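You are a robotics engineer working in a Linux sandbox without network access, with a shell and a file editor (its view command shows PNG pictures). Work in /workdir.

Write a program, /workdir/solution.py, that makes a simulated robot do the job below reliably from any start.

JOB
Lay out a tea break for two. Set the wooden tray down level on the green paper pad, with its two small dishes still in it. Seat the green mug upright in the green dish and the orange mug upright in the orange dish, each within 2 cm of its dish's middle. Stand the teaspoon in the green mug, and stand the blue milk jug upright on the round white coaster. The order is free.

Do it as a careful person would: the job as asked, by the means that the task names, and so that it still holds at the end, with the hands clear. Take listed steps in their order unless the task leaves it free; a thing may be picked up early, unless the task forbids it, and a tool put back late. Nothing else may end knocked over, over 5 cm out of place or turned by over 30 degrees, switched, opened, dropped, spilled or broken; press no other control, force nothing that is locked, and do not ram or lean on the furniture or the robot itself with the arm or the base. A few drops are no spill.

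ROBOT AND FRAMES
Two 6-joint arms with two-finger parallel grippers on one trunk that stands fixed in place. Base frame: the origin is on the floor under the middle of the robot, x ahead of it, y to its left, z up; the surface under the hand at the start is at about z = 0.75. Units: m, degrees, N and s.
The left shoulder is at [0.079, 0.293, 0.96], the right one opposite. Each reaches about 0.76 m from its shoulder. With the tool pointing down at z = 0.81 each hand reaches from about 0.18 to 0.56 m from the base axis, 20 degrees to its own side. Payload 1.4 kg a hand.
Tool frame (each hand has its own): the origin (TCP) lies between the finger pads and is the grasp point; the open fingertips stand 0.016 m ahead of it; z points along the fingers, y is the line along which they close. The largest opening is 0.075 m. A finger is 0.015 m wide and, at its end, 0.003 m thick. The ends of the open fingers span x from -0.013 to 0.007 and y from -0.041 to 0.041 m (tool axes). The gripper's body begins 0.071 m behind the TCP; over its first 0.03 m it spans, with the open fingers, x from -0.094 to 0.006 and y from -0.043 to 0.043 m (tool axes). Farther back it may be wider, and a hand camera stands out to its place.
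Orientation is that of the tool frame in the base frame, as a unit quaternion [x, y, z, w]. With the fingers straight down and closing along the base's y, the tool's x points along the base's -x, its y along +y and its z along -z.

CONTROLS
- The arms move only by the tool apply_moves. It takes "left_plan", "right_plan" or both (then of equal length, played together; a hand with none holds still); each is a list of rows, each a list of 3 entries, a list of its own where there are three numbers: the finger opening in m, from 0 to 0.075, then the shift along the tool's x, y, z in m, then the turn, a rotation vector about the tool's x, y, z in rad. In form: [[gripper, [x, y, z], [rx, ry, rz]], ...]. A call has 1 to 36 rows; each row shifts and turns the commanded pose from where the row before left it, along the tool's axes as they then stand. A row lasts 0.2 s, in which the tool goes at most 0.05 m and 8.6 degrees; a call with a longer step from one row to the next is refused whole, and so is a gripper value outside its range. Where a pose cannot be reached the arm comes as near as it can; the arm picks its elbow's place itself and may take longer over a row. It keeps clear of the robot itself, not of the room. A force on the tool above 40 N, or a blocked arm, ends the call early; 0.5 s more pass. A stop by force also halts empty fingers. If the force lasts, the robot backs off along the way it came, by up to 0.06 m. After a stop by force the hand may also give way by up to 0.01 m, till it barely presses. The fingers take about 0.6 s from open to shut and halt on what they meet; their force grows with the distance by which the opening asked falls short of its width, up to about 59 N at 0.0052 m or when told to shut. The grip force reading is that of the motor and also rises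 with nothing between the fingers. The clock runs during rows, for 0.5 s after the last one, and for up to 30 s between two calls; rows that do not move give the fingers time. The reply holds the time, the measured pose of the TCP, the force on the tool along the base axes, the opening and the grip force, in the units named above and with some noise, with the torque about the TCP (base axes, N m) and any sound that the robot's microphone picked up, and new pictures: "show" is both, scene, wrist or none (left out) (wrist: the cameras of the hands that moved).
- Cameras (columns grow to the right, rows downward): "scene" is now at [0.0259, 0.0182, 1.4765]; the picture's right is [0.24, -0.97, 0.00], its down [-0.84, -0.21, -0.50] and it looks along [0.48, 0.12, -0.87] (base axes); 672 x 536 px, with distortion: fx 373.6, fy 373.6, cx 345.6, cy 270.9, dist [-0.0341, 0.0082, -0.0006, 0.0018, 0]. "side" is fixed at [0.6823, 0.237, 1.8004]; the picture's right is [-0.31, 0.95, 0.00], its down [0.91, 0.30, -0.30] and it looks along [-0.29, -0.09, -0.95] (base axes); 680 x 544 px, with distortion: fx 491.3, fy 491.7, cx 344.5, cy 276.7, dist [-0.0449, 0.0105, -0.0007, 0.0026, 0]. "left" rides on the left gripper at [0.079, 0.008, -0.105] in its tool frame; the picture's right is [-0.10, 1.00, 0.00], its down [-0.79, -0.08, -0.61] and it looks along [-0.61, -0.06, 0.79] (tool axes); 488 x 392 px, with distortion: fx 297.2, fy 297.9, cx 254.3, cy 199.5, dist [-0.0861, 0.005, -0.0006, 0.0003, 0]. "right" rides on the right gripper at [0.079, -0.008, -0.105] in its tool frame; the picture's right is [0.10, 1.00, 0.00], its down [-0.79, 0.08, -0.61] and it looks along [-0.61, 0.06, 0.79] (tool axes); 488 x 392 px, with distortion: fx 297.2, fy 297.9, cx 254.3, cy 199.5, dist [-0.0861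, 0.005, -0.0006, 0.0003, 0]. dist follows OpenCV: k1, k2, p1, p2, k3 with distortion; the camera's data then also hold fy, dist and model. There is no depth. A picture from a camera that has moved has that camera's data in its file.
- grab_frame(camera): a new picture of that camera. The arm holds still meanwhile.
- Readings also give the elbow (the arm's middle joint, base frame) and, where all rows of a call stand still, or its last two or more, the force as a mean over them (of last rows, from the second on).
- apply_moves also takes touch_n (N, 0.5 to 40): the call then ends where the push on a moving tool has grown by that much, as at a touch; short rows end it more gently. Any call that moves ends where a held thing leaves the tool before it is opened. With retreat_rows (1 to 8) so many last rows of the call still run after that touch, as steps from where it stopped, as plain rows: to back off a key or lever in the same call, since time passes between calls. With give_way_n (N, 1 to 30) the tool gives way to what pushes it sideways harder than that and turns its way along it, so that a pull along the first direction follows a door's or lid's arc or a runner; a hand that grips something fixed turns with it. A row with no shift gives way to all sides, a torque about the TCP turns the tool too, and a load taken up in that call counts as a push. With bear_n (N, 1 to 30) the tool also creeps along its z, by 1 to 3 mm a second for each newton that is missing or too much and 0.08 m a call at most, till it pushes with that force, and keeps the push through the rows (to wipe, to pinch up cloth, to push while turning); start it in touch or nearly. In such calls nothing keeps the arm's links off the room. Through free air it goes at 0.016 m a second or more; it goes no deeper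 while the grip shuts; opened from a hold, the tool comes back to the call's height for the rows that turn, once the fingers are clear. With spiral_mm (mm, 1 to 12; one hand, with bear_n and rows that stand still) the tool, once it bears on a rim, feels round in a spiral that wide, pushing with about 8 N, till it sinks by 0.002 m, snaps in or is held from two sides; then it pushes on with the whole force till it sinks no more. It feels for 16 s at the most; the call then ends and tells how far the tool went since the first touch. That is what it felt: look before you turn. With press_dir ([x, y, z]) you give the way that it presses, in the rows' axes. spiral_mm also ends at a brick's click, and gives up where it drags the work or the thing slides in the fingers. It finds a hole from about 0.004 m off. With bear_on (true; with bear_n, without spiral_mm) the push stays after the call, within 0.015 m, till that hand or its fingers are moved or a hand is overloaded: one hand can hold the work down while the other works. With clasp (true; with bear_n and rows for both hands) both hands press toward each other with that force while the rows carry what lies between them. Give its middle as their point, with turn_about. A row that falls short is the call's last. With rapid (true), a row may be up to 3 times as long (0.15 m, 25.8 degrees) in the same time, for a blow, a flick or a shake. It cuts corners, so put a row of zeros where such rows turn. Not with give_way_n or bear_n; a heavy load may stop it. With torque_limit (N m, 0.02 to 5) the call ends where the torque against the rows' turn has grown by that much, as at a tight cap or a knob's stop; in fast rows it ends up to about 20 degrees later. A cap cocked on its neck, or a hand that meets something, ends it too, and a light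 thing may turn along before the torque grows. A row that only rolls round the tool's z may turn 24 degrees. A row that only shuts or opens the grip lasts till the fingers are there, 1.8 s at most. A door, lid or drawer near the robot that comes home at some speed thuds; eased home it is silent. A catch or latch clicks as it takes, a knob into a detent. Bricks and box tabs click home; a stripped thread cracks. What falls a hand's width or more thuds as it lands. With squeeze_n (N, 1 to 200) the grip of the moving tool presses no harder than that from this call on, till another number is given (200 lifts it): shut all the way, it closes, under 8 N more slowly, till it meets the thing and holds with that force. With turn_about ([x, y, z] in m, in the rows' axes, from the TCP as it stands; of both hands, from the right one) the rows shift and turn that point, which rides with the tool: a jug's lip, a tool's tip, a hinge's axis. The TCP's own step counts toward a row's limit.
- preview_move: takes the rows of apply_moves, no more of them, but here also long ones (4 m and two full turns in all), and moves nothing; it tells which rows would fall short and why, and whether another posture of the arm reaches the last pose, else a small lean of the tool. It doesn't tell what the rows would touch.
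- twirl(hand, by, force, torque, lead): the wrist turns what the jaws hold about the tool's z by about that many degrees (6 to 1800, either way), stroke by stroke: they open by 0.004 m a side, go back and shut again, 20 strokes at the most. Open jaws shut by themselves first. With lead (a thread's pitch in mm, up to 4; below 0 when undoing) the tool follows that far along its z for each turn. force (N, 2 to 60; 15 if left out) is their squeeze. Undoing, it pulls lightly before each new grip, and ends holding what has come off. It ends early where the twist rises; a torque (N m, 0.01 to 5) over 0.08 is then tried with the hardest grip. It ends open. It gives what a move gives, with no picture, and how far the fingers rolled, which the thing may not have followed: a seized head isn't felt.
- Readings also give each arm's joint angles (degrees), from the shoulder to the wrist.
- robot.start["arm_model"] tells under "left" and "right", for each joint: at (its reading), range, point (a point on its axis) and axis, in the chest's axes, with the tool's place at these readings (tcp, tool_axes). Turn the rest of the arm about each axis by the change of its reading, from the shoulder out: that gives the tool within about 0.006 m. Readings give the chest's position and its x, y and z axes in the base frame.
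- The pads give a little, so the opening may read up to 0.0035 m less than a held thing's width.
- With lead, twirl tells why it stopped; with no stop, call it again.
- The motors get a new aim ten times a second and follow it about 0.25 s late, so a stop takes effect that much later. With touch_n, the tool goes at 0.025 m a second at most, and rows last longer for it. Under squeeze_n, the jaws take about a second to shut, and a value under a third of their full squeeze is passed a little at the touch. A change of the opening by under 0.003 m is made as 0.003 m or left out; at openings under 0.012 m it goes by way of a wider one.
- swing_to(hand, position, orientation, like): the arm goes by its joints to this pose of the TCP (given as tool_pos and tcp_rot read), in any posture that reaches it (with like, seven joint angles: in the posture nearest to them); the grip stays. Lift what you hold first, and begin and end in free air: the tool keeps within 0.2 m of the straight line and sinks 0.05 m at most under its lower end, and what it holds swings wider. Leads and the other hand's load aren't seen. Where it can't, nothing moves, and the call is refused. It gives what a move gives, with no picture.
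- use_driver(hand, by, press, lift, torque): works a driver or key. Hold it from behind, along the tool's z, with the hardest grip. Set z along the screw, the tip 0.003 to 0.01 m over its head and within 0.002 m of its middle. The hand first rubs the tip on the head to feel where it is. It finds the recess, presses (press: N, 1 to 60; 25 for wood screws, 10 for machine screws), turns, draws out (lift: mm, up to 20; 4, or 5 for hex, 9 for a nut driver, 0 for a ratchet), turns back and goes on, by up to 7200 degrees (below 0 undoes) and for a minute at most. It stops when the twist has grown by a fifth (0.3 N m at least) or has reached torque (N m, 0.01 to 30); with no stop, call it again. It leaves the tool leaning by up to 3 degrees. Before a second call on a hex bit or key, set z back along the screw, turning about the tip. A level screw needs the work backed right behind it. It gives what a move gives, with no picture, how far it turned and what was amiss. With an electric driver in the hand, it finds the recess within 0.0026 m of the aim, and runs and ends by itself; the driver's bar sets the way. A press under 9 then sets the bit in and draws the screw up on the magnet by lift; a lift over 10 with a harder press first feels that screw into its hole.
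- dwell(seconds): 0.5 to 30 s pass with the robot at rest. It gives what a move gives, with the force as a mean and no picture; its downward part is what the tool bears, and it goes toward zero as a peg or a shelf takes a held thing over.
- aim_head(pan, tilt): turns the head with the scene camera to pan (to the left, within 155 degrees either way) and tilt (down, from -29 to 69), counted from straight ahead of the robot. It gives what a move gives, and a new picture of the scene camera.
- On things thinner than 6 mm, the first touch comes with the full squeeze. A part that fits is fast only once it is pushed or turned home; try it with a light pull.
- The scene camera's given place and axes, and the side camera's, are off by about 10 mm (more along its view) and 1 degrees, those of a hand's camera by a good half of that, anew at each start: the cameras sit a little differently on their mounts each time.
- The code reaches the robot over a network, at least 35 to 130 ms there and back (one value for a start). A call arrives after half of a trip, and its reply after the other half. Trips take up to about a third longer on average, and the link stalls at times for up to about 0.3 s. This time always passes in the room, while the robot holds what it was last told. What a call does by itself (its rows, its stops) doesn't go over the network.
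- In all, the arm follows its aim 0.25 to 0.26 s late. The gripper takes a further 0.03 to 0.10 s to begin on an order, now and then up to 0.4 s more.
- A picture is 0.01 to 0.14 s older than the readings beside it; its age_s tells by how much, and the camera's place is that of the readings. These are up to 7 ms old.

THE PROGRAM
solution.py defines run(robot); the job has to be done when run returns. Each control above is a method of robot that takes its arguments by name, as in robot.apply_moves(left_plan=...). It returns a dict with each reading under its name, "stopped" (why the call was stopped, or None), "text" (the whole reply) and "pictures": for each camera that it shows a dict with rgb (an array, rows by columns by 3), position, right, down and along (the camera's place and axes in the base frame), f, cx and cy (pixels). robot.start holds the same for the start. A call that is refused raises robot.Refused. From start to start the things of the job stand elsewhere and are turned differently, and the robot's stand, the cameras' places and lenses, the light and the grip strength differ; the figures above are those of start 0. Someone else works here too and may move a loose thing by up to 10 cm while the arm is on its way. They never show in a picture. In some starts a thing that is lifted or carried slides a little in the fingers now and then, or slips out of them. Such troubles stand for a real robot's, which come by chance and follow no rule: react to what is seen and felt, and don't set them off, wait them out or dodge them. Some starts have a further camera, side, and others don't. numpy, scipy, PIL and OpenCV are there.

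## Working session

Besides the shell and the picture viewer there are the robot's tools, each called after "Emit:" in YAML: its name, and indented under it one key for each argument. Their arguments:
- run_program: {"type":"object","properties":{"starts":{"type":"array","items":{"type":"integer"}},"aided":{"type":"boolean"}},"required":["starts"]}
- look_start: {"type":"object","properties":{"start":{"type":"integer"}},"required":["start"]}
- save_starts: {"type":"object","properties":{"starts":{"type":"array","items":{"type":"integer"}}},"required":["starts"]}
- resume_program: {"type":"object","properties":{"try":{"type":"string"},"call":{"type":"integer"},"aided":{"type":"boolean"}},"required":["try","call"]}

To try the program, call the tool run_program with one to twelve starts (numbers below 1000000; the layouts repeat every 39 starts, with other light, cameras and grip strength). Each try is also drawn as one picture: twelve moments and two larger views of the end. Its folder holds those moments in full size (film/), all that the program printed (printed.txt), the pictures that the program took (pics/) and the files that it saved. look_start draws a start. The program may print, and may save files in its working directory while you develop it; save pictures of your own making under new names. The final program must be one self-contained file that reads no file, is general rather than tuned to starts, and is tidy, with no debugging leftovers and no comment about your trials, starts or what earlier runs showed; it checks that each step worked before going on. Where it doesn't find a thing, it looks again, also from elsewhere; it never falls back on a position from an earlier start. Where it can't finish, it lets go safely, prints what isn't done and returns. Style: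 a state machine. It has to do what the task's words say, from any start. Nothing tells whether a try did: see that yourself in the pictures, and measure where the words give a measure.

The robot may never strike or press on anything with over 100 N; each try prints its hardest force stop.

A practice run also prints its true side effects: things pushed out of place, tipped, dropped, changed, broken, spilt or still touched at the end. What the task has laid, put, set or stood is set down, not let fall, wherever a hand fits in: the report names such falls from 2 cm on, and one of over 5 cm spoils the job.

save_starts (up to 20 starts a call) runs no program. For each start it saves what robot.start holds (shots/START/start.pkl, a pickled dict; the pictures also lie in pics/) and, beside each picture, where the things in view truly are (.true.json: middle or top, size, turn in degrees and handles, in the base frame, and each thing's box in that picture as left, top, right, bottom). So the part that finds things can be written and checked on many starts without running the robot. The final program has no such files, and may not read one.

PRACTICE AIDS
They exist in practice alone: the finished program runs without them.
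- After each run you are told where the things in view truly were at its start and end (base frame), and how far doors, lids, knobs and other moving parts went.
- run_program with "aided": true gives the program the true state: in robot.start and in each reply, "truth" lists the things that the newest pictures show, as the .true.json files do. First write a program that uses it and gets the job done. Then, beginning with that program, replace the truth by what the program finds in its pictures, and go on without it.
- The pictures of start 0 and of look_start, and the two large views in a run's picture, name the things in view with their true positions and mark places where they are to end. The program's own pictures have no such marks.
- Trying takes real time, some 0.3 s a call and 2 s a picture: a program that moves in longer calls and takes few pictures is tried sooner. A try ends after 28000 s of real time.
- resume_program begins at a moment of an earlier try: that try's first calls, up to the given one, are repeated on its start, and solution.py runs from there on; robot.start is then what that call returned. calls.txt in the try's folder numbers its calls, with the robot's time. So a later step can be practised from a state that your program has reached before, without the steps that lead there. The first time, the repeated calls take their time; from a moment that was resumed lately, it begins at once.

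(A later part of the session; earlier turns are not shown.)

```bash
cd /workdir && cat prog/d_planner.py
```

```text
# ---------------------------------------------------------------- planning

ROBOT_PLATE = (np.eye(4), [(0, *PLATE_HALF, 0.01, TABLE, PLATE_TOP + 0.005)])
PARKED = {side: joints_for(side, shift(0.25, 0.52 * sign, 1.02) @ pointing(45 * sign, 10))
          for side, sign in zip(SIDES, (1, -1))}
LOOKOUTS = [(side, shift(*ARM_BASE[side]) @ turn("z", swing * sign) @ shift(0.24, 0, 0.05) @ pointing(0))
            for swing in (0, 95, -40, 45) for side, sign in zip(SIDES, (1, -1))]
FULL_SQUEEZE = 200


@dataclass
class Grip:
    """How a kind of thing is taken."""
    opening: float   # of the fingers on the way in and out
    holding: tuple   # the openings that mean it is held
    lift: float      # how far it is raised at either end of its way
    squeeze: float = FULL_SQUEEZE


GRIPS = {"tray": Grip(0.03, (0.002, 0.016), 0.03), "green mug": Grip(0.04, (0.001, 0.016), 0.033),
         "orange mug": Grip(0.04, (0.001, 0.016), 0.033), "jug": Grip(OPEN, (0.045, 0.07), 0.025),
         "spoon": Grip(0.034, (0.0008, 0.012), 0.04, 25)}

SPOON_DROOP = 5        # allowed for in a spoon held by its end, which can only give way downwards
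SPOON_EDGEWISE = 0.004   # a narrower grip means that its stem has rolled over between the fingers


@dataclass
class Plan:
    name: str
    side: str
    grasp: np.ndarray   # the tool in the thing's frame as the fingers shut
    hold: np.ndarray    # the same once the thing has settled between them
    origin: np.ndarray  # where the thing stood
    goal: np.ndarray    # where it is to end
    final: bool         # if not, the goal is a spot from which it is easier to take
    cost: float
    drags: bool = False  # the thing is not lifted, but drawn along the table
    detours: int = 0    # how often the goal has been chosen anew on the way


def cost_of(plan):
    return plan.cost if plan else np.inf


def tray_grasps():
    """Pinches of a long wall near its middle, and of a short wall, where the hand can tilt to reach farther."""
    wall, along, heading, tilt, lean = grid((0, 180), (-0.012, 0, 0.012), (-90, 90), np.arange(-10, 56, 5), (0, 2, 4))
    tips = turn("z", wall) @ shift(0.003 - TRAY_HALF[0], along, TRAY_FLOOR + 0.007)
    hold = pointing(heading, tilt) @ shift(z=-0.016)
    long_walls = tips @ turn("y", -lean) @ hold, tips @ hold, 0.25 * lean + 40 * abs(along) + (tilt / 45) ** 2
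    wall, along, heading, tilt = grid((-1, 1), np.arange(-0.05, 0.021, 0.005), (0, 180), np.arange(20, 56, 5))
    hold = (turn("z", heading) @ shift(along, wall * (TRAY_HALF[1] - 0.003), TRAY_FLOOR + 0.005 + 0.005 * np.sin(np.radians(tilt)))
            @ pointing(0, tilt) @ shift(z=-0.016))
    short_walls = hold, hold, 1.5 + ((along - 0.01) / 0.035) ** 2 + ((tilt - 40) / 30) ** 2
    return tuple(map(np.concatenate, zip(long_walls, short_walls)))


def mug_grasps():
    """Pinches of the rim, away from the handle. The most slanted ones serve a mug that lies on its side."""
    around, heading, tilt = grid(np.arange(45, 316, 15), (-90, 90), np.arange(-10, 71, 10))
    depth = 0.012 - 0.006 * ramp(tilt, 50, 70)
    grasp = turn("z", around) @ shift(MUG_RADIUS - 0.002, 0, MUG_HEIGHT - depth) @ pointing(heading, tilt) @ shift(0.005)
    return grasp, grasp, (tilt / 30) ** 2 + 0.4 * (abs(wrap(around)) < 60)


def jug_grasps():
    """Grasps across the neck, between spout and handle."""
    off, end, tilt = grid(np.arange(-50, 51, 10), (0, 180), np.arange(20, 81, 5))
    grasp = shift(z=0.085 + 0.008 * ramp(tilt, 60, 80)) @ pointing(end + off, tilt) @ shift(0.003, 0, 0.002)
    cost = 1.2 * (off / 50) ** 4 + ((tilt - 55) / 35) ** 2
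    return grasp, grasp, cost


def spoon_grasps():
    """Fingertip pinches across the stem: square ones near its end, and any at its arch, which stands higher."""
    along, heading, skew, tilt, lean = np.hstack([grid((-0.096, -0.086), (0, 180), 0, np.arange(-40, 51, 10), 0),
                                                  grid((-0.064, -0.05), (0, 180), np.arange(-60, 61, 15), np.arange(-40, 51, 10),
                                                       (-20, -12, -6, 0, 6, 12, 20))])
    tips = transform(pointing(0, tilt, lean), [(x, y, 0) for x in (0.0054, -0.008) for y in (-0.006, 0.006)])
    seat = shift(along, 0, 0.001 - tips[..., 2].min(1))
    hold = pointing(heading, tilt, lean) @ shift(z=-0.016)
    cost = (skew / 22) ** 2 + (lean / 8) ** 2 + 0.6 * (tilt / 45) ** 2 + 0.2 * (along == -0.096) + 0.8 * (along == -0.05)
    droop = -SPOON_DROOP * (along < -0.08)
    return seat @ turn("z", skew) @ hold, seat @ turn("y", droop) @ hold, cost


def spoon_presses():
    """The shut fingertips set on the bowl or on the end of the stem. Rolled on its side, the hand reaches farther."""
    along, heading, tilt, roll = grid((0, SPOON_END + 0.012), np.arange(0, 360, 10), (40, 45, 50, 55), (-75, -50, 0, 50, 75))
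    attitude = pointing(heading, tilt) @ turn("z", roll)
    tips = transform(attitude, [(x, y, 0.016) for x in (0.0054, -0.008) for y in (-0.003, 0.003)])
    lowest = tips[np.arange(len(tips)), tips[..., 2].argmin(1)]
    press = shift(along, 0, 0.004) @ shift(*-(lowest + tips.mean(1) * (1, 1, 0)).T * [[0.5], [0.5], [1]]) @ attitude
    return press, press, 1.0 * (along != 0) + (tilt / 50) ** 2 + 0.5 * (roll / 75) ** 2


GRASPS = {"tray": tray_grasps(), "green mug": mug_grasps(), "orange mug": mug_grasps(), "jug": jug_grasps(),
          "spoon": spoon_grasps()}


def sound_grasps(name):
    """The grasps that will do for a thing's final move."""
    fingertips = GRASPS[name][1] @ shift(z=0.016)
    return [values[(fingertips[:, 0, 3] < -0.08) | (name != "spoon")] for values in GRASPS[name]]


def nearest_solid(points, radii, obstacles):
    """The least distance from each set of balls to the obstacles."""
    least = np.full(points.shape[:-2], 1.0)
    for pose, solids in obstacles:
        x, y, z = np.moveaxis((points - pose[:3, 3]) @ pose[:3, :3], -1, 0)
        for middle, half_x, half_y, rounding, bottom, top in solids:
            dx, dy = abs(x - middle) - half_x, abs(y) - half_y
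            flat = np.hypot(np.maximum(dx, 0), np.maximum(dy, 0)) + np.minimum(np.maximum(dx, dy), 0) - rounding
            tall = np.maximum(z - top, bottom - z)
            gap = np.hypot(np.maximum(flat, 0), np.maximum(tall, 0)) + np.minimum(np.maximum(flat, tall), 0)
            least = np.minimum(least, (gap - radii).min(-1))
    return least


def placed_balls(*sets):
    points = np.concatenate([transform(pose, balls[:, :3]) for pose, balls in sets], -2)
    return points, np.concatenate([balls[:, 3] for _, balls in sets])


def standoff(side, tool, back=0.075, up=0.03):
    """The reachable pose nearest to one behind and above a grasp."""
    return tool_pose(side, within_limits(joints_for(side, shift(z=up) @ tool @ shift(z=-back))))


def line(side, start, end, by_joints=False):
    """Joint angles along a straight way of the tool, or of the joints."""
    first, last = (within_limits(joints_for(side, pose)) for pose in (start, end))
    count = 2 + int(max(distance(start, end) / 0.015, abs(last - first).max() / 4))
    if by_joints:
        return np.linspace(first, last, count)
    step = step_between(start, end)
    return within_limits(joints_for(side, np.array([start @ nudge(step * t) for t in np.linspace(0, 1, count)])))


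def high_ways(side, start, end):
    """The direct way, then ways that go up, across and down, ever higher."""
    for rise in (None, 0, 0.02, 0.04, 0.07, 0.1, 0.14, 0.2):
        first, last = (pose if rise is None else shift(z=max(start[2, 3], end[2, 3]) + rise - pose[2, 3]) @ pose for pose in (start, end))
        for by_joints in (False, True):
            yield np.vstack([line(side, start, first), line(side, first, last, by_joints), line(side, last, end)])


class Planner:
    def __init__(self, scene, ignored=()):
        self.scene, self.ignored = scene, ignored
        self.failed = []   # plans that came to nothing

    def dislike(self, name, grasps):
        """A cost for grasps that are like those that failed."""
        tips_and_palm = [(0, 0, 0.016), (0, 0, -0.03), (0.03, 0, 0)]
        apart = (transform(grasps, tips_and_palm) - transform(plan.grasp, tips_and_palm) for plan in self.failed if plan.name == name)
        return sum(np.exp(-np.linalg.norm(offsets, axis=2).mean(1) / 0.015) for offsets in apart)

    def obstacles(self, *without):
        names = [name for name in self.scene.known() if name not in without + self.ignored]
        return [(self.scene.pose(name), SHAPES[name].solids) for name in names] + [ROBOT_PLATE]

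    def clearance(self, side, joints, gap, target=None, carried=False):
        """The room round the arm and its fingers; the fingers may touch the target, and nothing minds it if it is carried."""
        links = link_poses(side, joints)
        points, radii = placed_balls((links[-1], PALM_BALLS), *[(links[i], balls) for i, balls in LINK_BALLS.items()])
        moving = with_contents(target) if carried else ()
        room = np.minimum(nearest_solid(points, radii, self.obstacles(*moving)), (points[..., 2] - radii).min(-1) - TABLE)
        points, radii = placed_balls((links[-1], finger_balls(gap)))
        if target in VESSELS:
            room = np.minimum(room, (points[..., 2] - radii).min(-1) - TABLE)
        beside = self.obstacles(target, *moving, "pad", "coaster") if target else self.obstacles()
        return np.minimum(room, nearest_solid(points, radii, beside))

    def thing_clearance(self, name, poses, *without):
        return nearest_solid(*placed_balls((poses, SKINS[name])), self.obstacles(*with_contents(name), *without))

    def station_cost(self, side, name, tools, carried):
        """How awkward it is to take or leave a thing with these tool poses; infinite if it cannot be done."""
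        grip, flat = GRIPS[name], tools.reshape(-1, 4, 4)
        joints = joints_for(side, flat)
        room = np.minimum(joint_room(joints), joint_room(joints_for(side, shift(z=grip.lift) @ flat)) + 3)
        cost = np.full(len(flat), np.inf)
        usable = np.flatnonzero(room > 0)
        for part in np.array_split(usable, 1 + len(usable) // 2000):
            behind = joints_for(side, standoff(side, flat[part], 0.05, 0.01))
            clear = np.minimum(self.clearance(side, joints[part], grip.opening, name, carried),
                               self.clearance(side, behind, grip.opening, name, carried))
            cost[part] = np.where(clear > 0.002, 2 * np.exp(-room[part] / 10) + 4 * np.exp(-clear / 0.01), np.inf)
        return cost.reshape(tools.shape[:-2])

    def goals(self, name):
        """The poses in which a thing may end, and what each costs."""
        pose = self.scene.pose
        if name == "tray":
            quarter, skew, along = grid((0, 90, 180, 270), (-20, -10, 0, 10, 20), (-0.03, -0.015, 0, 0.015, 0.03))
            goals = levelled(pose("pad"), TABLE + PAD_HEIGHT) @ shift(0, along) @ turn("z", quarter + skew)
            swing = wrap(yaw_of(goals) - yaw_of(pose("tray")))
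            cost = (swing / 50) ** 2 + (skew / 12) ** 2 + (along / 0.018) ** 2 + 0.5 * (skew != 0)
            return goals, cost + self.crowding(name, goals, "pad")
        if name in DISHES:
            dish = pose(DISHES[name])
            goals = levelled(dish, dish[2, 3] + DISH_SEAT) @ turn("z", np.arange(0, 360, 10)) @ shift(-0.003)
            cost = self.crowding(name, goals, "pad", *with_contents("tray"), *DISHES)
            for other in set(DISHES.values()) & set(self.scene.known()) - {DISHES[name]}:
                handle_gap = distance(goals @ shift(0.07, 0, -DISH_SEAT), pose(other)) - MUG_RADIUS
                cost += 4 * np.exp(-(handle_gap - 0.01) / 0.015)
            return goals, cost
        if name == "jug":
            off, towards, yaw = grid((0, 0.006, 0.012, 0.018), (150, 180, 210), np.arange(0, 360, 6))
            coaster = pose("coaster")
            goals = shift(*coaster[:2, 3], TABLE + COASTER_HEIGHT) @ turn("z", towards) @ shift(off) @ turn("z", yaw)
            return goals, (off / 0.01) ** 2 + self.crowding(name, goals, "coaster")
        towards, lean, roll = grid(np.arange(0, 360, 30), (0, 9, 18), np.arange(0, 360, 15))
        once = (lean > 0) | (towards == 0)
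        towards, lean, roll = towards[once], lean[once], roll[once]
        goals = (shift(*pose("green mug")[:3, 3]) @ turn("z", towards) @ shift(-0.018 * np.tan(np.radians(lean)), 0, MUG_FLOOR + 0.006)
                 @ turn("y", lean) @ turn("z", roll) @ SPOON_UPRIGHT)
        return goals, (lean / 18) ** 2

    def crowding(self, name, poses, *without):
        clear = self.thing_clearance(name, poses, *without)
        return np.where(clear > 0, 3 * np.exp(-np.maximum(clear, 0) / 0.008), np.inf)

    def finishing_costs(self, side, name, holds, goals, goal_costs):
        """For each hold, the best of the goals and its cost."""
        usable = np.flatnonzero(np.isfinite(goal_costs))
        if not len(usable) or not len(holds):
            return np.zeros(len(holds), int), np.full(len(holds), np.inf)
        costs = self.station_cost(side, name, goals[usable] @ holds[:, None], True) + goal_costs[usable]
        return usable[costs.argmin(1)], costs.min(1)

    def low_way_cost(self, side, name, hold, goal):
        """How tight the straight way is for a thing that is kept just above the table."""
        start = self.scene.pose(name)
        step = step_between(start, goal)
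        poses = shift(z=GRIPS[name].lift) @ np.array([start @ nudge(step * t) for t in np.linspace(0.15, 0.9, 6)])
        clear = min(self.clearance(side, within_limits(joints_for(side, poses @ hold)), 0.01, name, True).min(),
                    self.thing_clearance(name, poses, "pad").min())
        return min(4 * np.exp(-clear / 0.015), 8.0)

    def best_plan(self, name, goals, goal_costs, choices, final):
        grasps, holds, costs = choices
        best = None
        for side in SIDES:
            taking = costs + self.dislike(name, grasps) + self.station_cost(side, name, self.scene.pose(name) @ grasps, False)
            short = [i for i in np.argsort(taking)[:90] if np.isfinite(taking[i])]
            goal, leaving = self.finishing_costs(side, name, holds[short], goals, goal_costs)
            total = taking[short] + leaving
            if name == "tray":
                total += [self.low_way_cost(side, name, holds[i], goals[j]) for i, j in zip(short, goal)]
            if short and total.min() < cost_of(best):
                i = total.argmin()
                best = Plan(name, side, grasps[short[i]], holds[short[i]], self.scene.pose(name), goals[goal[i]], final, total[i])
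        return best

    def free_spots(self, name):
        """Poses on the bare table near a thing, and the cost of getting there."""
        x, y, yaw = grid(np.arange(0.32, 0.63, 0.06), np.arange(-0.56, 0.57, 0.07), np.arange(0, 360, 30))
        spots = shift(x, y, TABLE) @ turn("z", yaw)
        spots = spots[distance(spots, self.scene.pose(name)) < 0.4]
        spots = spots[(self.thing_clearance(name, spots) > 0.03) & self.scene.is_bare(spots, 0.07)]
        return spots, 3 * distance(spots, self.scene.pose(name))

    def handy_spots(self, name):
        """Free spots, with the cost of finishing the thing's move from each."""
        spots, away = self.free_spots(name)
        grasps, holds, costs = sound_grasps(name)
        onward = np.full(len(spots), np.inf)
        for side in SIDES:
            total = costs + self.finishing_costs(side, name, holds, *self.goals(name))[1]
            short = [i for i in np.argsort(total)[:12] if np.isfinite(total[i])]
            if short and len(spots):
                taking = self.station_cost(side, name, spots[:, None] @ grasps[short], True)
                onward = np.minimum(onward, (taking + total[short]).min(1))
        onward += away
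        best = np.argsort(onward)[:150]
        return spots[best], onward[best]

    def drag_plan(self):
        """A plan that draws the spoon nearer, along a free stretch of table."""
        length, heading = grid((0.07, 0.12), np.radians(np.arange(120, 241, 15)))
        ways = shift(*np.multiply.outer([length * np.cos(heading), length * np.sin(heading)], (0.25, 0.5, 0.75, 1))) @ self.scene.pose("spoon")
        costs = self.crowding("spoon", ways).max(1) + (length < 0.1)
        plan = self.best_plan("spoon", ways[:, -1], costs, spoon_presses(), False)
        return plan and replace(plan, drags=True)

    def plan(self, name):
        """The best way to move a thing to its goal, by way of a free spot if the direct way is poor."""
        direct = self.best_plan(name, *self.goals(name), sound_grasps(name), True)
        if name == "tray":
            return self.make_room(direct) or direct
        if cost_of(direct) < 4.5:
            return direct
        staged = self.best_plan(name, *self.handy_spots(name), GRASPS[name], False)
        best = staged if cost_of(staged) + 1.5 < cost_of(direct) else direct
        return name == "spoon" and cost_of(best) > 8 and self.drag_plan() or best

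    def new_goal(self, plan, final):
        """The plan for a thing that is in the hand already: to its goal if that is asked for and can be reached, else to a free spot."""
        hold = np.linalg.inv(self.scene.in_hand(plan.name))
        goals, costs = self.goals(plan.name) if final else self.free_spots(plan.name)
        (best,), (cost,) = self.finishing_costs(plan.side, plan.name, hold[None], goals, costs)
        if np.isfinite(cost):
            return replace(plan, goal=goals[best], final=final, detours=plan.detours + 1)
        return self.new_goal(plan, False) if final else replace(plan, goal=plan.origin, final=False)

    def make_room(self, direct):
        """A plan that sets a thing aside if it stands in the tray's way."""
        for names in [(name,) for name in GRIPS if name != "tray"] + [tuple(DISHES)]:
            if cost_of(direct) < 3.5 or not set(names) <= set(self.scene.known()):
                continue
            without = Planner(self.scene, names)
            if cost_of(without.best_plan("tray", *without.goals("tray"), GRASPS["tray"], True)) + 3 < cost_of(direct):
                spots, costs = self.free_spots(names[0])
                lane = np.minimum(*(distance(spots, self.scene.pose(end)) for end in ("tray", "pad")))
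                plan = self.best_plan(names[0], spots, np.where(lane > 0.3, costs, np.inf), GRASPS[names[0]], False)
                if plan:
                    return plan
        return None

    def room(self, side, joints, gap, carried):
        """The room round the arm and what it carries."""
        clear = self.clearance(side, joints, gap, carried, bool(carried))
        if not carried:
            return clear
        poses = tool_pose(side, joints) @ self.scene.in_hand(carried)
        floor = transform(poses, SKINS[carried][:, :3])[..., 2].min(-1) - TABLE
        return np.minimum(clear, np.minimum(floor, self.thing_clearance(carried, poses)))

    def low_ways(self, side, start, end, gap, name, wanted):
        """Ways that keep a vessel just above what is below it, so that a slip does little harm. The lowest come first."""
        bottom, rises, ways = min(start[2, 3], end[2, 3]), np.arange(0, 0.17, 0.0075), []
        ends = [shift(z=bottom - pose[2, 3]) @ pose for pose in (start, end)]
        for by_joints, (x, y) in product((False, True), zip(*grid(*[(0, -0.05, 0.05, -0.11, 0.11)] * 2))):
            straight = tool_pose(side, line(side, *ends, by_joints))
            bulge = np.sin(np.linspace(0, np.pi, len(straight)))
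            tools = shift(x * bulge, y * bulge, bottom - straight[:, 2, 3]) @ straight
            along = np.r_[0, np.cumsum(distance(tools[1:], tools[:-1]))]
            if ways and along[-1] > ways[0][0] or bulge.any() and (x or y) and self.scene.table_margin(tools[1:-1]).min(initial=1) < 0.06:
                continue
            raised = shift(z=rises[:, None]) @ tools
            room = self.room(side, within_limits(joints_for(side, raised)), gap, name)
            need = np.maximum(*(rises[np.argmax(np.vstack([room[:-1] > wanted(raised[:-1], most), along >= 0]), 0)] + 0.015 - most
                                for most in (0.015, 0.03)))
            need[[0, -1]] = start[2, 3] - bottom, end[2, 3] - bottom
            height = (need - 0.6 * abs(along[:, None] - along)).max(1)
            tools = shift(z=height) @ tools
            joints = joints_for(side, tools)
            if joint_room(joints[1:-1]).min(initial=0) >= min(0, joint_room(joints[[0, -1]]).min()):
                way = np.vstack([line(side, start, tools[0]), within_limits(joints), line(side, tools[-1], end)])
                ways = sorted(ways + [(np.diff(along) @ (1 + (height[1:] / 0.04) ** 2), way)], key=lambda entry: entry[0])
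        return [way for _, way in ways]

    def route(self, side, start, end, gap, carried=None):
        """Joint angles from one tool pose to another: the first way that is clear, or else the clearest."""
        at_ends = self.room(side, within_limits(joints_for(side, np.array([start, end]))), gap, carried).min()

        def wanted(tools, most):
            return np.minimum(at_ends - 0.003 + 0.3 * np.minimum(distance(tools, start), distance(tools, end)), most)

        best = (-np.inf, None)
        for way in chain(self.low_ways(side, start, end, gap, carried, wanted) if carried in VESSELS else (), high_ways(side, start, end)):
            if abs(np.diff(way, axis=0)).max() < 12:
                margin = (self.room(side, way, gap, carried) - wanted(tool_pose(side, way), 0.014 if carried else 0.035)).min()
                if margin >= 0:
                    return way
                best = max(best, (margin, way), key=lambda entry: entry[0])
        return best[1]
```

```bash
cd /workdir && cat prog/e_arm.py prog/f_job.py
```

```text
# ---------------------------------------------------------------- moving an arm

STIFFNESS = np.array([80.0, 80.0, 90.0, 15.0, 16.0, 18.0])   # N m per radian
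FRICTION = np.array([0.2, 0.6, 0.35, 0.35, 0.3, 0.25])      # degrees by which a moving joint stays behind
FAST, STEADY, SLOW, GENTLE = (0.04, 7.0), (0.022, 5.0), (0.011, 2.5), (0.005, 1.5)   # shift and turn per row
RESTING_ROWS = 3   # at the end of a move: a picture only agrees with the readings once the hand is still


class Stopped(Exception):
    """A move was cut short by a push on the hand, or by the loss of what it held."""


class Arm:
    """Moves one arm through true poses, allowing for its reading errors, its sag and its friction."""

    def __init__(self, robot, scene, side):
        self.robot, self.scene, self.side = robot, scene, side
        self.aim = scene.reading(side)
        self.opening = OPEN
        self.load = None          # weight and its centre in the tool frame
        self.trim = np.zeros(6)   # joint angles added to make up for what the arm fell short by

    @property
    def pose(self):
        return self.scene.pose(self.side)

    @property
    def gap(self):
        return self.scene.gap[self.side]

    def sag(self, joints):
        if self.load is None:
            return np.zeros(6)
        weight, centre = self.load
        force = -weight * tool_pose(self.side, joints)[2, :3]
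        return np.degrees(jacobian(self.side, joints).T @ np.r_[force, np.cross(centre, force)] / STIFFNESS)

    def send(self, aims, **options):
        for first in range(0, len(aims), 36):
            poses = [self.aim, *aims[first:first + 36]]
            rows = [[self.opening, step[:3].tolist(), step[3:].tolist()] for step in map(step_between, poses, poses[1:])]
            reply = self.robot.apply_moves(**{self.side + "_plan": rows}, **options)
            self.scene.read(reply)
            self.aim = poses[-1]
            if reply["stopped"]:
                self.aim, self.trim = self.scene.reading(self.side), np.zeros(6)
                raise Stopped(reply["stopped"])

    def follow(self, way, pace):
        """Goes along joint angles that stand for true poses, easing in and out."""
        joints = self.scene.joint_readings(self.side, tool_pose(self.side, way))
        lead = list(accumulate(np.diff(joints, axis=0), lambda lead, step: np.clip(lead + 4 * step, -FRICTION, FRICTION),
                               initial=np.zeros(6)))
        joints = joints + lead - [self.sag(row) for row in joints] + self.trim
        present = joints_for(self.side, self.aim)
        fade = np.linspace(1, 0, len(joints))[:, None] ** 2
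        joints = np.clip(joints + fade * (present - joints[0]), JOINT_MIN - (1, 1, 3, 0.5, 0.5, 0.5), JOINT_MAX + 0.5)
        poses = tool_pose(self.side, joints)
        steps = abs(np.array([step_between(a, b) for a, b in zip(poses, poses[1:])]))
        rows = np.r_[0, np.cumsum(np.max([np.linalg.norm(steps[:, :3], axis=1) / pace[0],
                                          np.degrees(np.linalg.norm(steps[:, 3:], axis=1)) / pace[1],
                                          abs(np.diff(joints, axis=0)).max(1) / 9], axis=0) + 1e-6)]
        count = int(rows[-1]) + (3 if rows[-1] > 2 else 1)
        speed = np.minimum(np.minimum(np.arange(1, count + 1), np.arange(count, 0, -1)) / 3, 1)
        times = np.cumsum(np.r_[speed, np.zeros(RESTING_ROWS)]) / speed.sum() * rows[-1]
        self.send(tool_pose(self.side, np.transpose([np.interp(times, rows, angle) for angle in joints.T])))

    def go(self, target, pace=SLOW):
        self.follow(line(self.side, self.pose, target), pace)

    def make_up_for(self, target):
        """Adds what the arm now falls short of a pose by to its coming moves."""
        short = self.scene.joint_readings(self.side, target) - self.scene.joints[self.side]
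        self.trim = np.clip(self.trim + 0.8 * short, -5, 5)

    def settle(self, target, tolerance=0.002, tries=3):
        for _ in range(tries):
            if distance(self.pose, target) < tolerance:
                break
            self.make_up_for(target)
            self.go(target)

    def relax(self):
        """Stops pulling or pushing: the command comes to where the tool is."""
        self.load, self.trim = None, np.zeros(6)
        self.go(self.pose)

    def set_fingers(self, opening, squeeze=FULL_SQUEEZE, rows=3):
        self.opening = opening
        self.send([self.aim] * rows, squeeze_n=squeeze)


# ---------------------------------------------------------------- the job

TRIES_PER_THING, MOST_SEARCHES, MOST_DETOURS, MOST_STOPS = 14, 2, 3, 20
HEAD_TILT = 55


class TeaBreak:
    """The state machine. Each state is a method that returns the next one, or None at the end.

    begin -> survey -> choose -> approach -> grasp -> lift -> carry -> set_down -> let_go -> survey ... -> finish
    A thing that is not seen leads to search, a failed check to back_off, and a stopped move to recover.
    """

    def __init__(self, robot):
        self.robot = robot
        self.scene = Scene(robot.start)
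        self.planner = Planner(self.scene)
        self.arms = {side: Arm(robot, self.scene, side) for side in SIDES}
        self.pan = robot.start["head pan, tilt"][0]
        self.plan, self.seen_from_hand = None, False
        self.tries, self.vain_searches, self.stops = Counter(), Counter(), 0
        self.hindrance = {}   # what keeps a thing from its place

    # ---- helpers

    @property
    def arm(self):
        return self.arms[self.plan.side]

    @property
    def into_mug(self):
        return self.plan.name == "spoon" and self.plan.final

    def look(self, camera, wanted=()):
        return self.scene.observe(self.robot.grab_frame(camera=camera)["pictures"][camera], camera, wanted)

    def look_ahead(self, pan):
        reply = self.robot.aim_head(pan=pan, tilt=HEAD_TILT)
        self.scene.read(reply)
        return self.scene.observe(reply["pictures"]["scene"], "scene", SHAPES)

    def travel(self, arm, target, pace=FAST, carried=None):
        arm.trim = np.zeros(6)
        arm.follow(self.planner.route(arm.side, arm.pose, target, arm.gap if carried else arm.opening, carried), pace)

    def park(self):
        for arm in self.arms.values():
            parked = tool_pose(arm.side, PARKED[arm.side])
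            if distance(arm.pose, parked) > 0.04:
                self.travel(arm, parked)

    def in_place(self, name):
        if {name, SUPPORTS[name]} & self.scene.missing:
            return False
        if name == "spoon":
            return self.scene.spoon_in_mug()
        pose = self.scene.pose(name)
        x, y = (np.linalg.inv(self.scene.pose(SUPPORTS[name])) @ pose)[:2, 3]
        if name == "tray":
            return abs(x) < 0.025 and abs(y) < 0.045 and tilt_of(pose) < 4
        return np.hypot(x, y) < (0.013 if name in DISHES else 0.024) and tilt_of(pose) < 7

    def is_held(self):
        least, most = GRIPS[self.plan.name].holding
        return least < self.arm.gap < most

    def has_rolled(self):
        return self.plan.name == "spoon" and self.arm.gap < SPOON_EDGEWISE

    def has_slid(self):
        return distance(np.linalg.inv(self.scene.in_hand(self.plan.name)), self.plan.hold) > 0.011

    def grasp_pose(self):
        return self.scene.pose(self.plan.name) @ self.plan.grasp

    def still_fits(self, planned):
        """Looks from the hand, and tells whether the thing stands as the plan assumed."""
        name, side = self.plan.name, self.plan.side
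        self.seen_from_hand |= name in self.look(side, [name])
        step = step_between(planned, self.scene.pose(name))
        return (name not in self.scene.missing and np.linalg.norm(step[:3]) < 0.04 and np.degrees(abs(step[3:])).max() < 15
                and joint_room(joints_for(side, self.grasp_pose())) > -3)

    def follow_support(self, camera):
        """Looks, and keeps the goal with what the thing is to stand on. Tells whether that was still in its place."""
        support = SUPPORTS[self.plan.name]
        before = self.scene.pose(support)
        self.look(camera, [support] if self.plan.final else [])
        moved = (self.scene.pose(support) - before)[:2, 3] * self.plan.final
        self.plan.goal = shift(*moved) @ self.plan.goal
        return np.hypot(*moved) < 0.03

    def release_pose(self, height=0.0):
        return shift(z=height) @ self.plan.goal @ np.linalg.inv(self.scene.in_hand(self.plan.name))

    def line_up(self, height, tolerance):
        """Brings the held thing to a height above its goal. Tells whether the goal stayed in its place meanwhile."""
        for _ in range(3):
            target = self.release_pose(height)
            self.arm.go(target)
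            if not self.follow_support(self.plan.side):
                return False
            self.arm.make_up_for(target)
            if distance(self.arm.pose, self.release_pose(height)) < tolerance:
                break
        return True

    # ---- states

    def begin(self):
        """A first look, past the arms. It only serves to move them aside; all things are then sought anew."""
        self.look("scene", SHAPES)
        self.scene.missing = set(SHAPES)
        return self.survey

    def survey(self):
        """Looks the table over with the arms out of the way."""
        self.park()
        self.look_ahead(self.pan)
        return self.choose

    def choose(self):
        """Plans the move of the first thing that is not in its place."""
        for name in SUPPORTS:
            if self.in_place(name):
                continue
            lost = self.scene.missing & {name, SUPPORTS[name]}
            if self.tries[name] >= TRIES_PER_THING:
                self.hindrance[name] = "it did not come to rest there"
            elif any(self.vain_searches[thing] >= MOST_SEARCHES for thing in lost):
                self.hindrance[name] = "not found: " + ", ".join(sorted(lost))
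            elif lost or self.scene.missing - set(self.vain_searches):
                return self.search
            else:
                self.plan = self.planner.plan(name)
                if self.plan:
                    self.tries[name] += 1
                    return self.approach
                self.hindrance[name] = "no hand can take it there"
        return self.finish

    def search(self):
        """Looks for missing things with the other cameras and from other places."""
        if "side" in self.robot.start["pictures"]:
            self.look("side", self.scene.missing)
        for side, lookout in LOOKOUTS:
            if self.scene.missing:
                self.travel(self.arms[side], lookout)
                self.look(side, self.scene.missing)
            if self.scene.missing:
                self.look_ahead(self.pan + (25 if side == "left" else -25))
        self.vain_searches.update(self.scene.missing)
        self.scene.unsteady |= self.scene.missing & set(VESSELS)
        self.park()
        return self.choose

    def approach(self):
        """Brings the hand near in two stages and looks after each, since the thing may have been moved."""
        arm, planned = self.arm, self.scene.pose(self.plan.name)
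        arm.opening, self.seen_from_hand = GRIPS[self.plan.name].opening, False
        self.travel(arm, standoff(arm.side, self.grasp_pose()))
        if not self.still_fits(planned):
            return self.back_off
        for _ in range(3):
            near = standoff(arm.side, self.grasp_pose(), 0.035, 0.005)
            arm.go(near)
            arm.make_up_for(near)
            if not self.still_fits(planned):
                return self.back_off
            off = distance(arm.pose, standoff(arm.side, self.grasp_pose(), 0.035, 0.005))
            if off < 0.004:
                break
        if not self.seen_from_hand or off > 0.015:
            return self.back_off
        return self.drag if self.plan.drags else self.grasp

    def drag(self):
        """Presses the shut fingertips on the spoon, and draws it along the table."""
        arm, start = self.arm, self.grasp_pose()
        arm.set_fingers(0, GRIPS["spoon"].squeeze)
        arm.go(shift(z=0.015) @ start)
        arm.settle(shift(z=0.015) @ start)
        for pose in (start, self.plan.goal @ self.plan.grasp):
            arm.go(shift(z=-0.015) @ pose, GENTLE)
        arm.relax()
        arm.go(shift(z=0.04) @ arm.pose)
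        return self.survey

    def grasp(self):
        """Slides the fingers over the thing, and shuts them once they are seen to be in place."""
        plan, arm, planned = self.plan, self.arm, self.scene.pose(self.plan.name)
        for _ in range(3):
            target = self.grasp_pose()
            arm.go(target)
            if not self.still_fits(planned) or distance(arm.pose, target) > 0.015:
                return self.back_off
            if distance(arm.pose, self.grasp_pose()) < 0.003:
                break
            arm.make_up_for(target)
        if plan.name == "spoon":
            arm.go(shift(z=-0.012) @ arm.pose, GENTLE)
        arm.set_fingers(0, GRIPS[plan.name].squeeze, rows=8)
        if not self.is_held():
            return self.back_off
        plan.origin = self.scene.pose(plan.name)
        self.scene.attach(plan.name, arm.side, np.linalg.inv(plan.hold))
        return self.lift

    def lift(self):
        """Raises the thing a little, and puts it back if it does not stay fast between the fingers."""
        plan, arm = self.plan, self.arm
        arm.load, arm.trim = (SHAPES[plan.name].weight, self.scene.centre_in_hand(plan.name)), np.zeros(6)
        raised = shift(z=GRIPS[plan.name].lift) @ arm.pose
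        arm.go(raised)
        arm.settle(raised, 0.006)
        self.look(arm.side)
        if not self.is_held():
            return self.recover
        if self.has_slid() and tilt_of(plan.origin) < 4:
            self.plan = replace(plan, goal=plan.origin, final=False)
            return self.set_down
        return self.carry

    def carry(self):
        """Takes the thing to above its goal, and checks the grip and the goal there."""
        plan, arm = self.plan, self.arm
        if plan.final and self.has_rolled():
            plan = self.plan = self.planner.new_goal(plan, False)
        height = MUG_HEIGHT + 0.015 if self.into_mug else GRIPS[plan.name].lift
        self.travel(arm, self.release_pose(height), SLOW if plan.name == "tray" else STEADY, plan.name)
        arm.make_up_for(self.release_pose(height))
        unmoved = all([self.follow_support(camera) for camera in ("scene", arm.side)])
        if not self.is_held():
            return self.recover
        in_reach = joint_room(joints_for(arm.side, self.release_pose())) > -4
        if not plan.final or unmoved and in_reach and not self.has_rolled() and self.line_up(height, 0.008):
            return self.set_down
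        self.plan = self.planner.new_goal(plan, plan.detours < MOST_DETOURS)
        return self.carry

    def set_down(self):
        """Lines the thing up just above its goal, then lowers it until it stands."""
        arm = self.arm
        if not self.line_up(0.012, 0.003):
            self.plan = self.planner.new_goal(self.plan, self.plan.detours < MOST_DETOURS)
            return self.carry
        for depth in (0.0,) if self.into_mug else (0.004, 0.011):
            arm.go(self.release_pose(-depth), GENTLE)
            if (arm.pose - self.release_pose())[2, 3] < 0.002:
                break
        return self.let_go

    def let_go(self):
        plan, arm, scene = self.plan, self.arm, self.scene
        arm.relax()
        if self.into_mug:
            scene.lose("spoon")
        else:
            scene.detach(plan.name, plan.goal[2, 3])
        arm.set_fingers(min(arm.gap + 0.02, OPEN))
        arm.go(standoff(arm.side, arm.pose, 0.07, 0.02))
        self.look(arm.side)
        return self.survey

    def back_off(self):
        """Draws the empty hand clear, to start again from a new look."""
        arm = self.arm
        self.planner.failed.append(self.plan)
        arm.relax()
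        arm.set_fingers(GRIPS[self.plan.name].opening)
        arm.go(standoff(arm.side, arm.pose, 0.04, 0.04))
        return self.survey

    def recover(self):
        """After a stop: carries on with what is still held, or looks for what has slipped out."""
        self.stops += 1
        if self.plan is None or self.stops > MOST_STOPS + 2:
            return self.survey if self.stops <= MOST_STOPS else self.finish
        if self.scene.held(self.plan.name):
            if self.is_held():
                return self.carry if self.stops <= MOST_STOPS else self.let_go
            self.scene.lose(self.plan.name)
        return self.back_off

    def finish(self):
        for name, support in SUPPORTS.items():
            if not self.in_place(name):
                why = self.hindrance.get(name, "the arms were stopped too often")
                print(f"Not done: the {name} is not in its place at the {support} ({why}).")


def run(robot):
    job = TeaBreak(robot)
    state = job.begin
    while state:
        try:
            state = state()
        except (Stopped, robot.Refused):
            state = job.recover
```

```bash
cd /workdir && cat src/devlog.py; cat /tmp/miss.py; cat tools/testfirst.py; cat tools/testfind.py
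```

```text
# ---- development harness
import pickle,traceback,copy,time,sys
LOG=[]; JOB=[]; NOTES=open('notes.txt','w'); TRUTH=[[]]; NOW=[0]; PREV={}
def say(*a): print(*a,file=NOTES,flush=True)
def true_poses(T,prev):
    out={}
    for keys,nm,off,dy in ((('green mug','orange mug'),'mug',.0187,0),(('green dish','orange dish'),'dish',0,90),(('jug',),'jug',.0185,0),(('pad',),'pad',0,0),(('tray',),'tray',0,90),(('coaster',),'coaster',0,0),(('spoon',),'teaspoon',-.048,0)):
        for t in T:
            if nm in t['name']:
                P=shift(*t['centre'][:2],t['foot_top_z'][0])@turn('z',t['yaw']+dy)@shift(-off)
                if nm=='teaspoon':
                    if t['centre'][1]>.8: continue
                    CEN[0]=np.array(t['centre'])
                ks=[k for k in keys if k in prev]
                if ks: out[min(ks,key=lambda k:distance(prev[k],P))]=(P,t.get('tilt',0))
    return out
class Spy:
    def __init__(s,r): s._r=r; s.start=r.start; s.Refused=r.Refused; LOG.append(dict(call='start',reply=r.start))
    def __getattr__(s,name):
        def f(**k):
            try: r=getattr(s._r,name)(**k)
            except s.Refused as e: say('   REFUSED',e); raise
            LOG.append(dict(call=name,args=k,reply={a:b for a,b in r.items() if a!='pictures'}))
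            NOW[0]=r.get('t',NOW[0])
            if r.get('truth'): TRUTH[0]=r['truth']
            if r.get('stopped'): say('   STOPPED',len(LOG)-1,r['stopped'][:70])
            for key in r:
                if 'out of reach' in key: say('   ',len(LOG)-1,key,str(r[key])[:80])
            return r
        return f
LOOKS=[]; OFF=[np.zeros(3)]; CEN=[0]; WAS=[None]
_obs=Scene.observe
def observe(s,picture,camera,wanted=()):
    before=copy.deepcopy(s.__dict__); wanted=list(wanted); t0=time.time(); shown=_obs(s,picture,camera,wanted)
    pic=dict(picture); pic['rgb']=cv2.imencode('.png',picture['rgb'])[1]
    LOOKS.append(dict(call=len(LOG)-1,before=before,after=copy.deepcopy(s.__dict__),picture=pic,camera=camera,wanted=wanted,truth=TRUTH[0]))
    W=true_poses(TRUTH[0],{k:s.pose(k) for k in s.known()}); job=JOB[0]; out=[]
    focus=[job.plan.name,SUPPORTS[job.plan.name]] if job.plan else []
    E=[(s.pose(k)-P)[:3,3]*(1,1,0) for k,(P,_) in W.items() if k not in s.missing and k!='spoon']; med=np.median(E,0) if len(E)>2 else OFF[0]; OFF[0]=med
    for k,(P,tilt) in W.items():
        T=s.pose(k); e=((T-P)[:3,3]-med)*1000;
        if k=='spoon': e=((T@shift(-.048,0,.007))[:3,3]-CEN[0]-med)*1000
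        pass; dy=wrap(yaw_of(T)-yaw_of(P))
        if k in('tray','pad'): dy=(dy+90)%180-90
        if 'dish' in k or k=='coaster': dy=0
        if k in focus[:1] or k in focus and s.held(focus[0]) or (np.abs(e).max()>15 or abs(dy)>15) and not (k=="spoon" and s.spoon_in_mug()): out.append('%s%s(%d %d %d y%d t%d/%d)'%(k[:1]+k.split()[-1][:1] if ' ' in k else k[:2],'' if k in shown else '?',*np.round(e),round(dy),round(tilt_of(T)),round(tilt)))
    say('  L%d%s'%(len(LOOKS)-1,camera[:2]),*out,'MISSING %s'%sorted(s.missing) if s.missing!=WAS[0] else ''); WAS[0]=set(s.missing)
    return shown
Scene.observe=observe
def wrapstate(n):
    f=getattr(TeaBreak,n)
    def g(s):
        x=''
        if s.plan and n not in('survey','choose','search','finish'):
            a=s.arm; x='%s%s %s %s gap%.1f'%(s.plan.name,'' if s.plan.final else '*',a.side[0],np.round(a.pose[:3,3]*1000).astype(int),a.gap*1000)
            if n=='approach': x+=' cost%.1f tilt%d'%(s.plan.cost,180-tilt_of(s.grasp_pose()))
            if n in('grasp','lift','back_off'): x+=' off%s'%np.round(step_between(s.grasp_pose(),a.pose)*[1e3,1e3,1e3,57,57,57]).astype(int)
            if n=='let_go': x+=' off%s'%np.round((s.scene.pose(s.plan.name)-s.plan.goal)[:3,3]*1000).astype(int)
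        if n!='choose': say('%s c%d t%d'%(n,len(LOG)-1,NOW[0]),x)
        return f(s)
    setattr(TeaBreak,n,g)
for n in 'begin survey choose search approach drag grasp lift carry set_down let_go back_off recover finish'.split(): wrapstate(n)
_init=TeaBreak.__init__
def init(s,r): _init(s,r); JOB.append(s)
TeaBreak.__init__=init
_run=run
def run(robot):
    try: _run(Spy(robot))
    except Exception: traceback.print_exc(file=sys.stdout)
    finally:
        pickle.dump(LOG,open('log.pkl','wb')); pickle.dump(LOOKS,open('looks.pkl','wb'))
        if JOB: print('tries',dict(JOB[0].tries),'stops',JOB[0].stops,'t',NOW[0])
import sys; sys.path.insert(0,'tools')
from show import *
ims=[]
for run,k in (('013_start8','green mug'),('014_start11','green mug'),('013_start8','spoon'),('017_start16','spoon')):
    L=looks(run)[1]; p=pic_of(L); sc=scene_of(L['after']); W=true_poses(S,truth(int(run.split('start')[1]))); v=S.View(p,S.colour_cast(p))
    for n in S.SHAPES: sc.put(n,W[n],S.spread(2,2)*[1,1,.1,.1,.1,1])
    sc.loosen('scene camera',S.CAMERA_ERROR); sc.fit(v,'scene',list(S.SHAPES)); T=np.linalg.inv(sc.pose('scene camera'))@sc.pose(k); hid=sc.hidden_from(v,'scene',k,S.SHAPES)
    others=[n for n in S.SHAPES if n!=k]
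    print(run,k,np.round(S.colour_cast(p),2),[np.round(v.match([q],T[None],hid),2).ravel() for q in S.SHAPES[k].probes],'outline %.2f'%sc.outline_share(v,'scene',k,others),[round(float(S.distance(c,sc.pose(k))),3) for c in sc.candidates(v,'scene',k,others)],sc.search(v,'scene',k,others) is not None)
    for q in S.SHAPES[k].probes: print('   ',np.round(np.percentile(v.sample(v.colour,v.pixels(S.transform(T[None],q.points)))[0],[20,50,80],axis=0).T,2).tolist())
    c=v.pixels((T@(S.shift(z=.05) if k!='spoon' else S.shift(-.05)))[:3,3]); ims.append(cv2.getRectSubPix(draw(S,sc,p,'scene',5),(400,360),tuple(c*5)))
mont(ims,'out/m1.png',4,1,range(4))
# replays the first survey of earlier runs from scratch and compares with truth
from show import *
for run in sys.argv[1:]:
    LK=looks(run); L=LK[1]; sc=scene_of(LK[0]['before']); sc.observe(pic_of(LK[0]),'scene',S.SHAPES); sc.missing=set(S.SHAPES)
    b=L['before']; sc.read({**{s+'_tool_pos':b['base'][s+' joints'][:3,3] for s in S.SIDES},**{s+'_tcp_rot':S.Rotation.from_matrix(b['base'][s+' joints'][:3,:3]).as_quat() for s in S.SIDES},**{s+'_finger_gap':b['gap'][s] for s in S.SIDES}})
    shown=sc.observe(pic_of(L),'scene',S.SHAPES); W=true_poses(S,truth(int(run.split('start')[1])%39)); E=errs(S,sc,W); med=np.median([e[:2] for e in E.values()],0)
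    bad=['MISS '+k for k in S.SHAPES if k not in shown]+['%s %s'%(k,np.round(E[k]-[*med,0,0])) for k in shown if np.hypot(*(E[k][:2]-med))>9 or abs(E[k][3])>15]
    if bad: print(run,*bad,flush=True)
from dev import *
S=load('abc')
cam=sys.argv[1]; ims=[]; lab=[]; SC={k:[] for k in S.SHAPES}
for n in (map(int,sys.argv[2:]) if sys.argv[2:] else range(39)):
    st=pickle.load(open(f'shots/{n}/start.pkl','rb')); sc=S.Scene(st); W=true_poses(S,truth(n)); t0=time.time()
    if cam not in st["pictures"]: continue
    pic=st["pictures"][cam]; shown=sc.observe(pic,cam,S.SHAPES); E=errs(S,sc,W); v=S.View(pic,S.colour_cast(pic))
    med=np.median([e[:2] for e in E.values()],0); bad=[]
    # camera fitted to the true poses
    ref=S.Scene(st); ref.base[cam+' camera']=v.given_pose
    for k in S.SHAPES: ref.put(k,W[k],S.spread(.1,.1))
    ref.fit(v,cam,list(S.SHAPES))
    for k in S.SHAPES:
        s,sh=v.match(S.SHAPES[k].probes,(np.linalg.inv(ref.pose(cam+' camera'))@W[k])[None],ref.hidden_from(v,cam,k,S.SHAPES))
        if sh[0]>.5: SC[k].append(s[0])
        if k not in shown:
            if sh[0]>.4: bad.append('MISS %s (%.2f,%.2f)'%(k,s[0],sh[0]))
        elif np.hypot(*(E[k][:2]-med))>14 or abs(E[k][3])>12: bad.append('%s %s (%.2f,%.2f)'%(k,np.round(E[k]-[*med,0,0]),s[0],sh[0]))
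    if bad: print(n,'%.1fs'%(time.time()-t0),*bad,flush=True); ims.append(draw(S,sc,pic,cam)); lab.append(n)
for k in SC: print(k,np.round(np.percentile(SC[k],[0,10,50]),2) if SC[k] else '',len(SC[k]))
if ims: mont(ims[:9],'out/m1.png',3,1,lab[:9])
```

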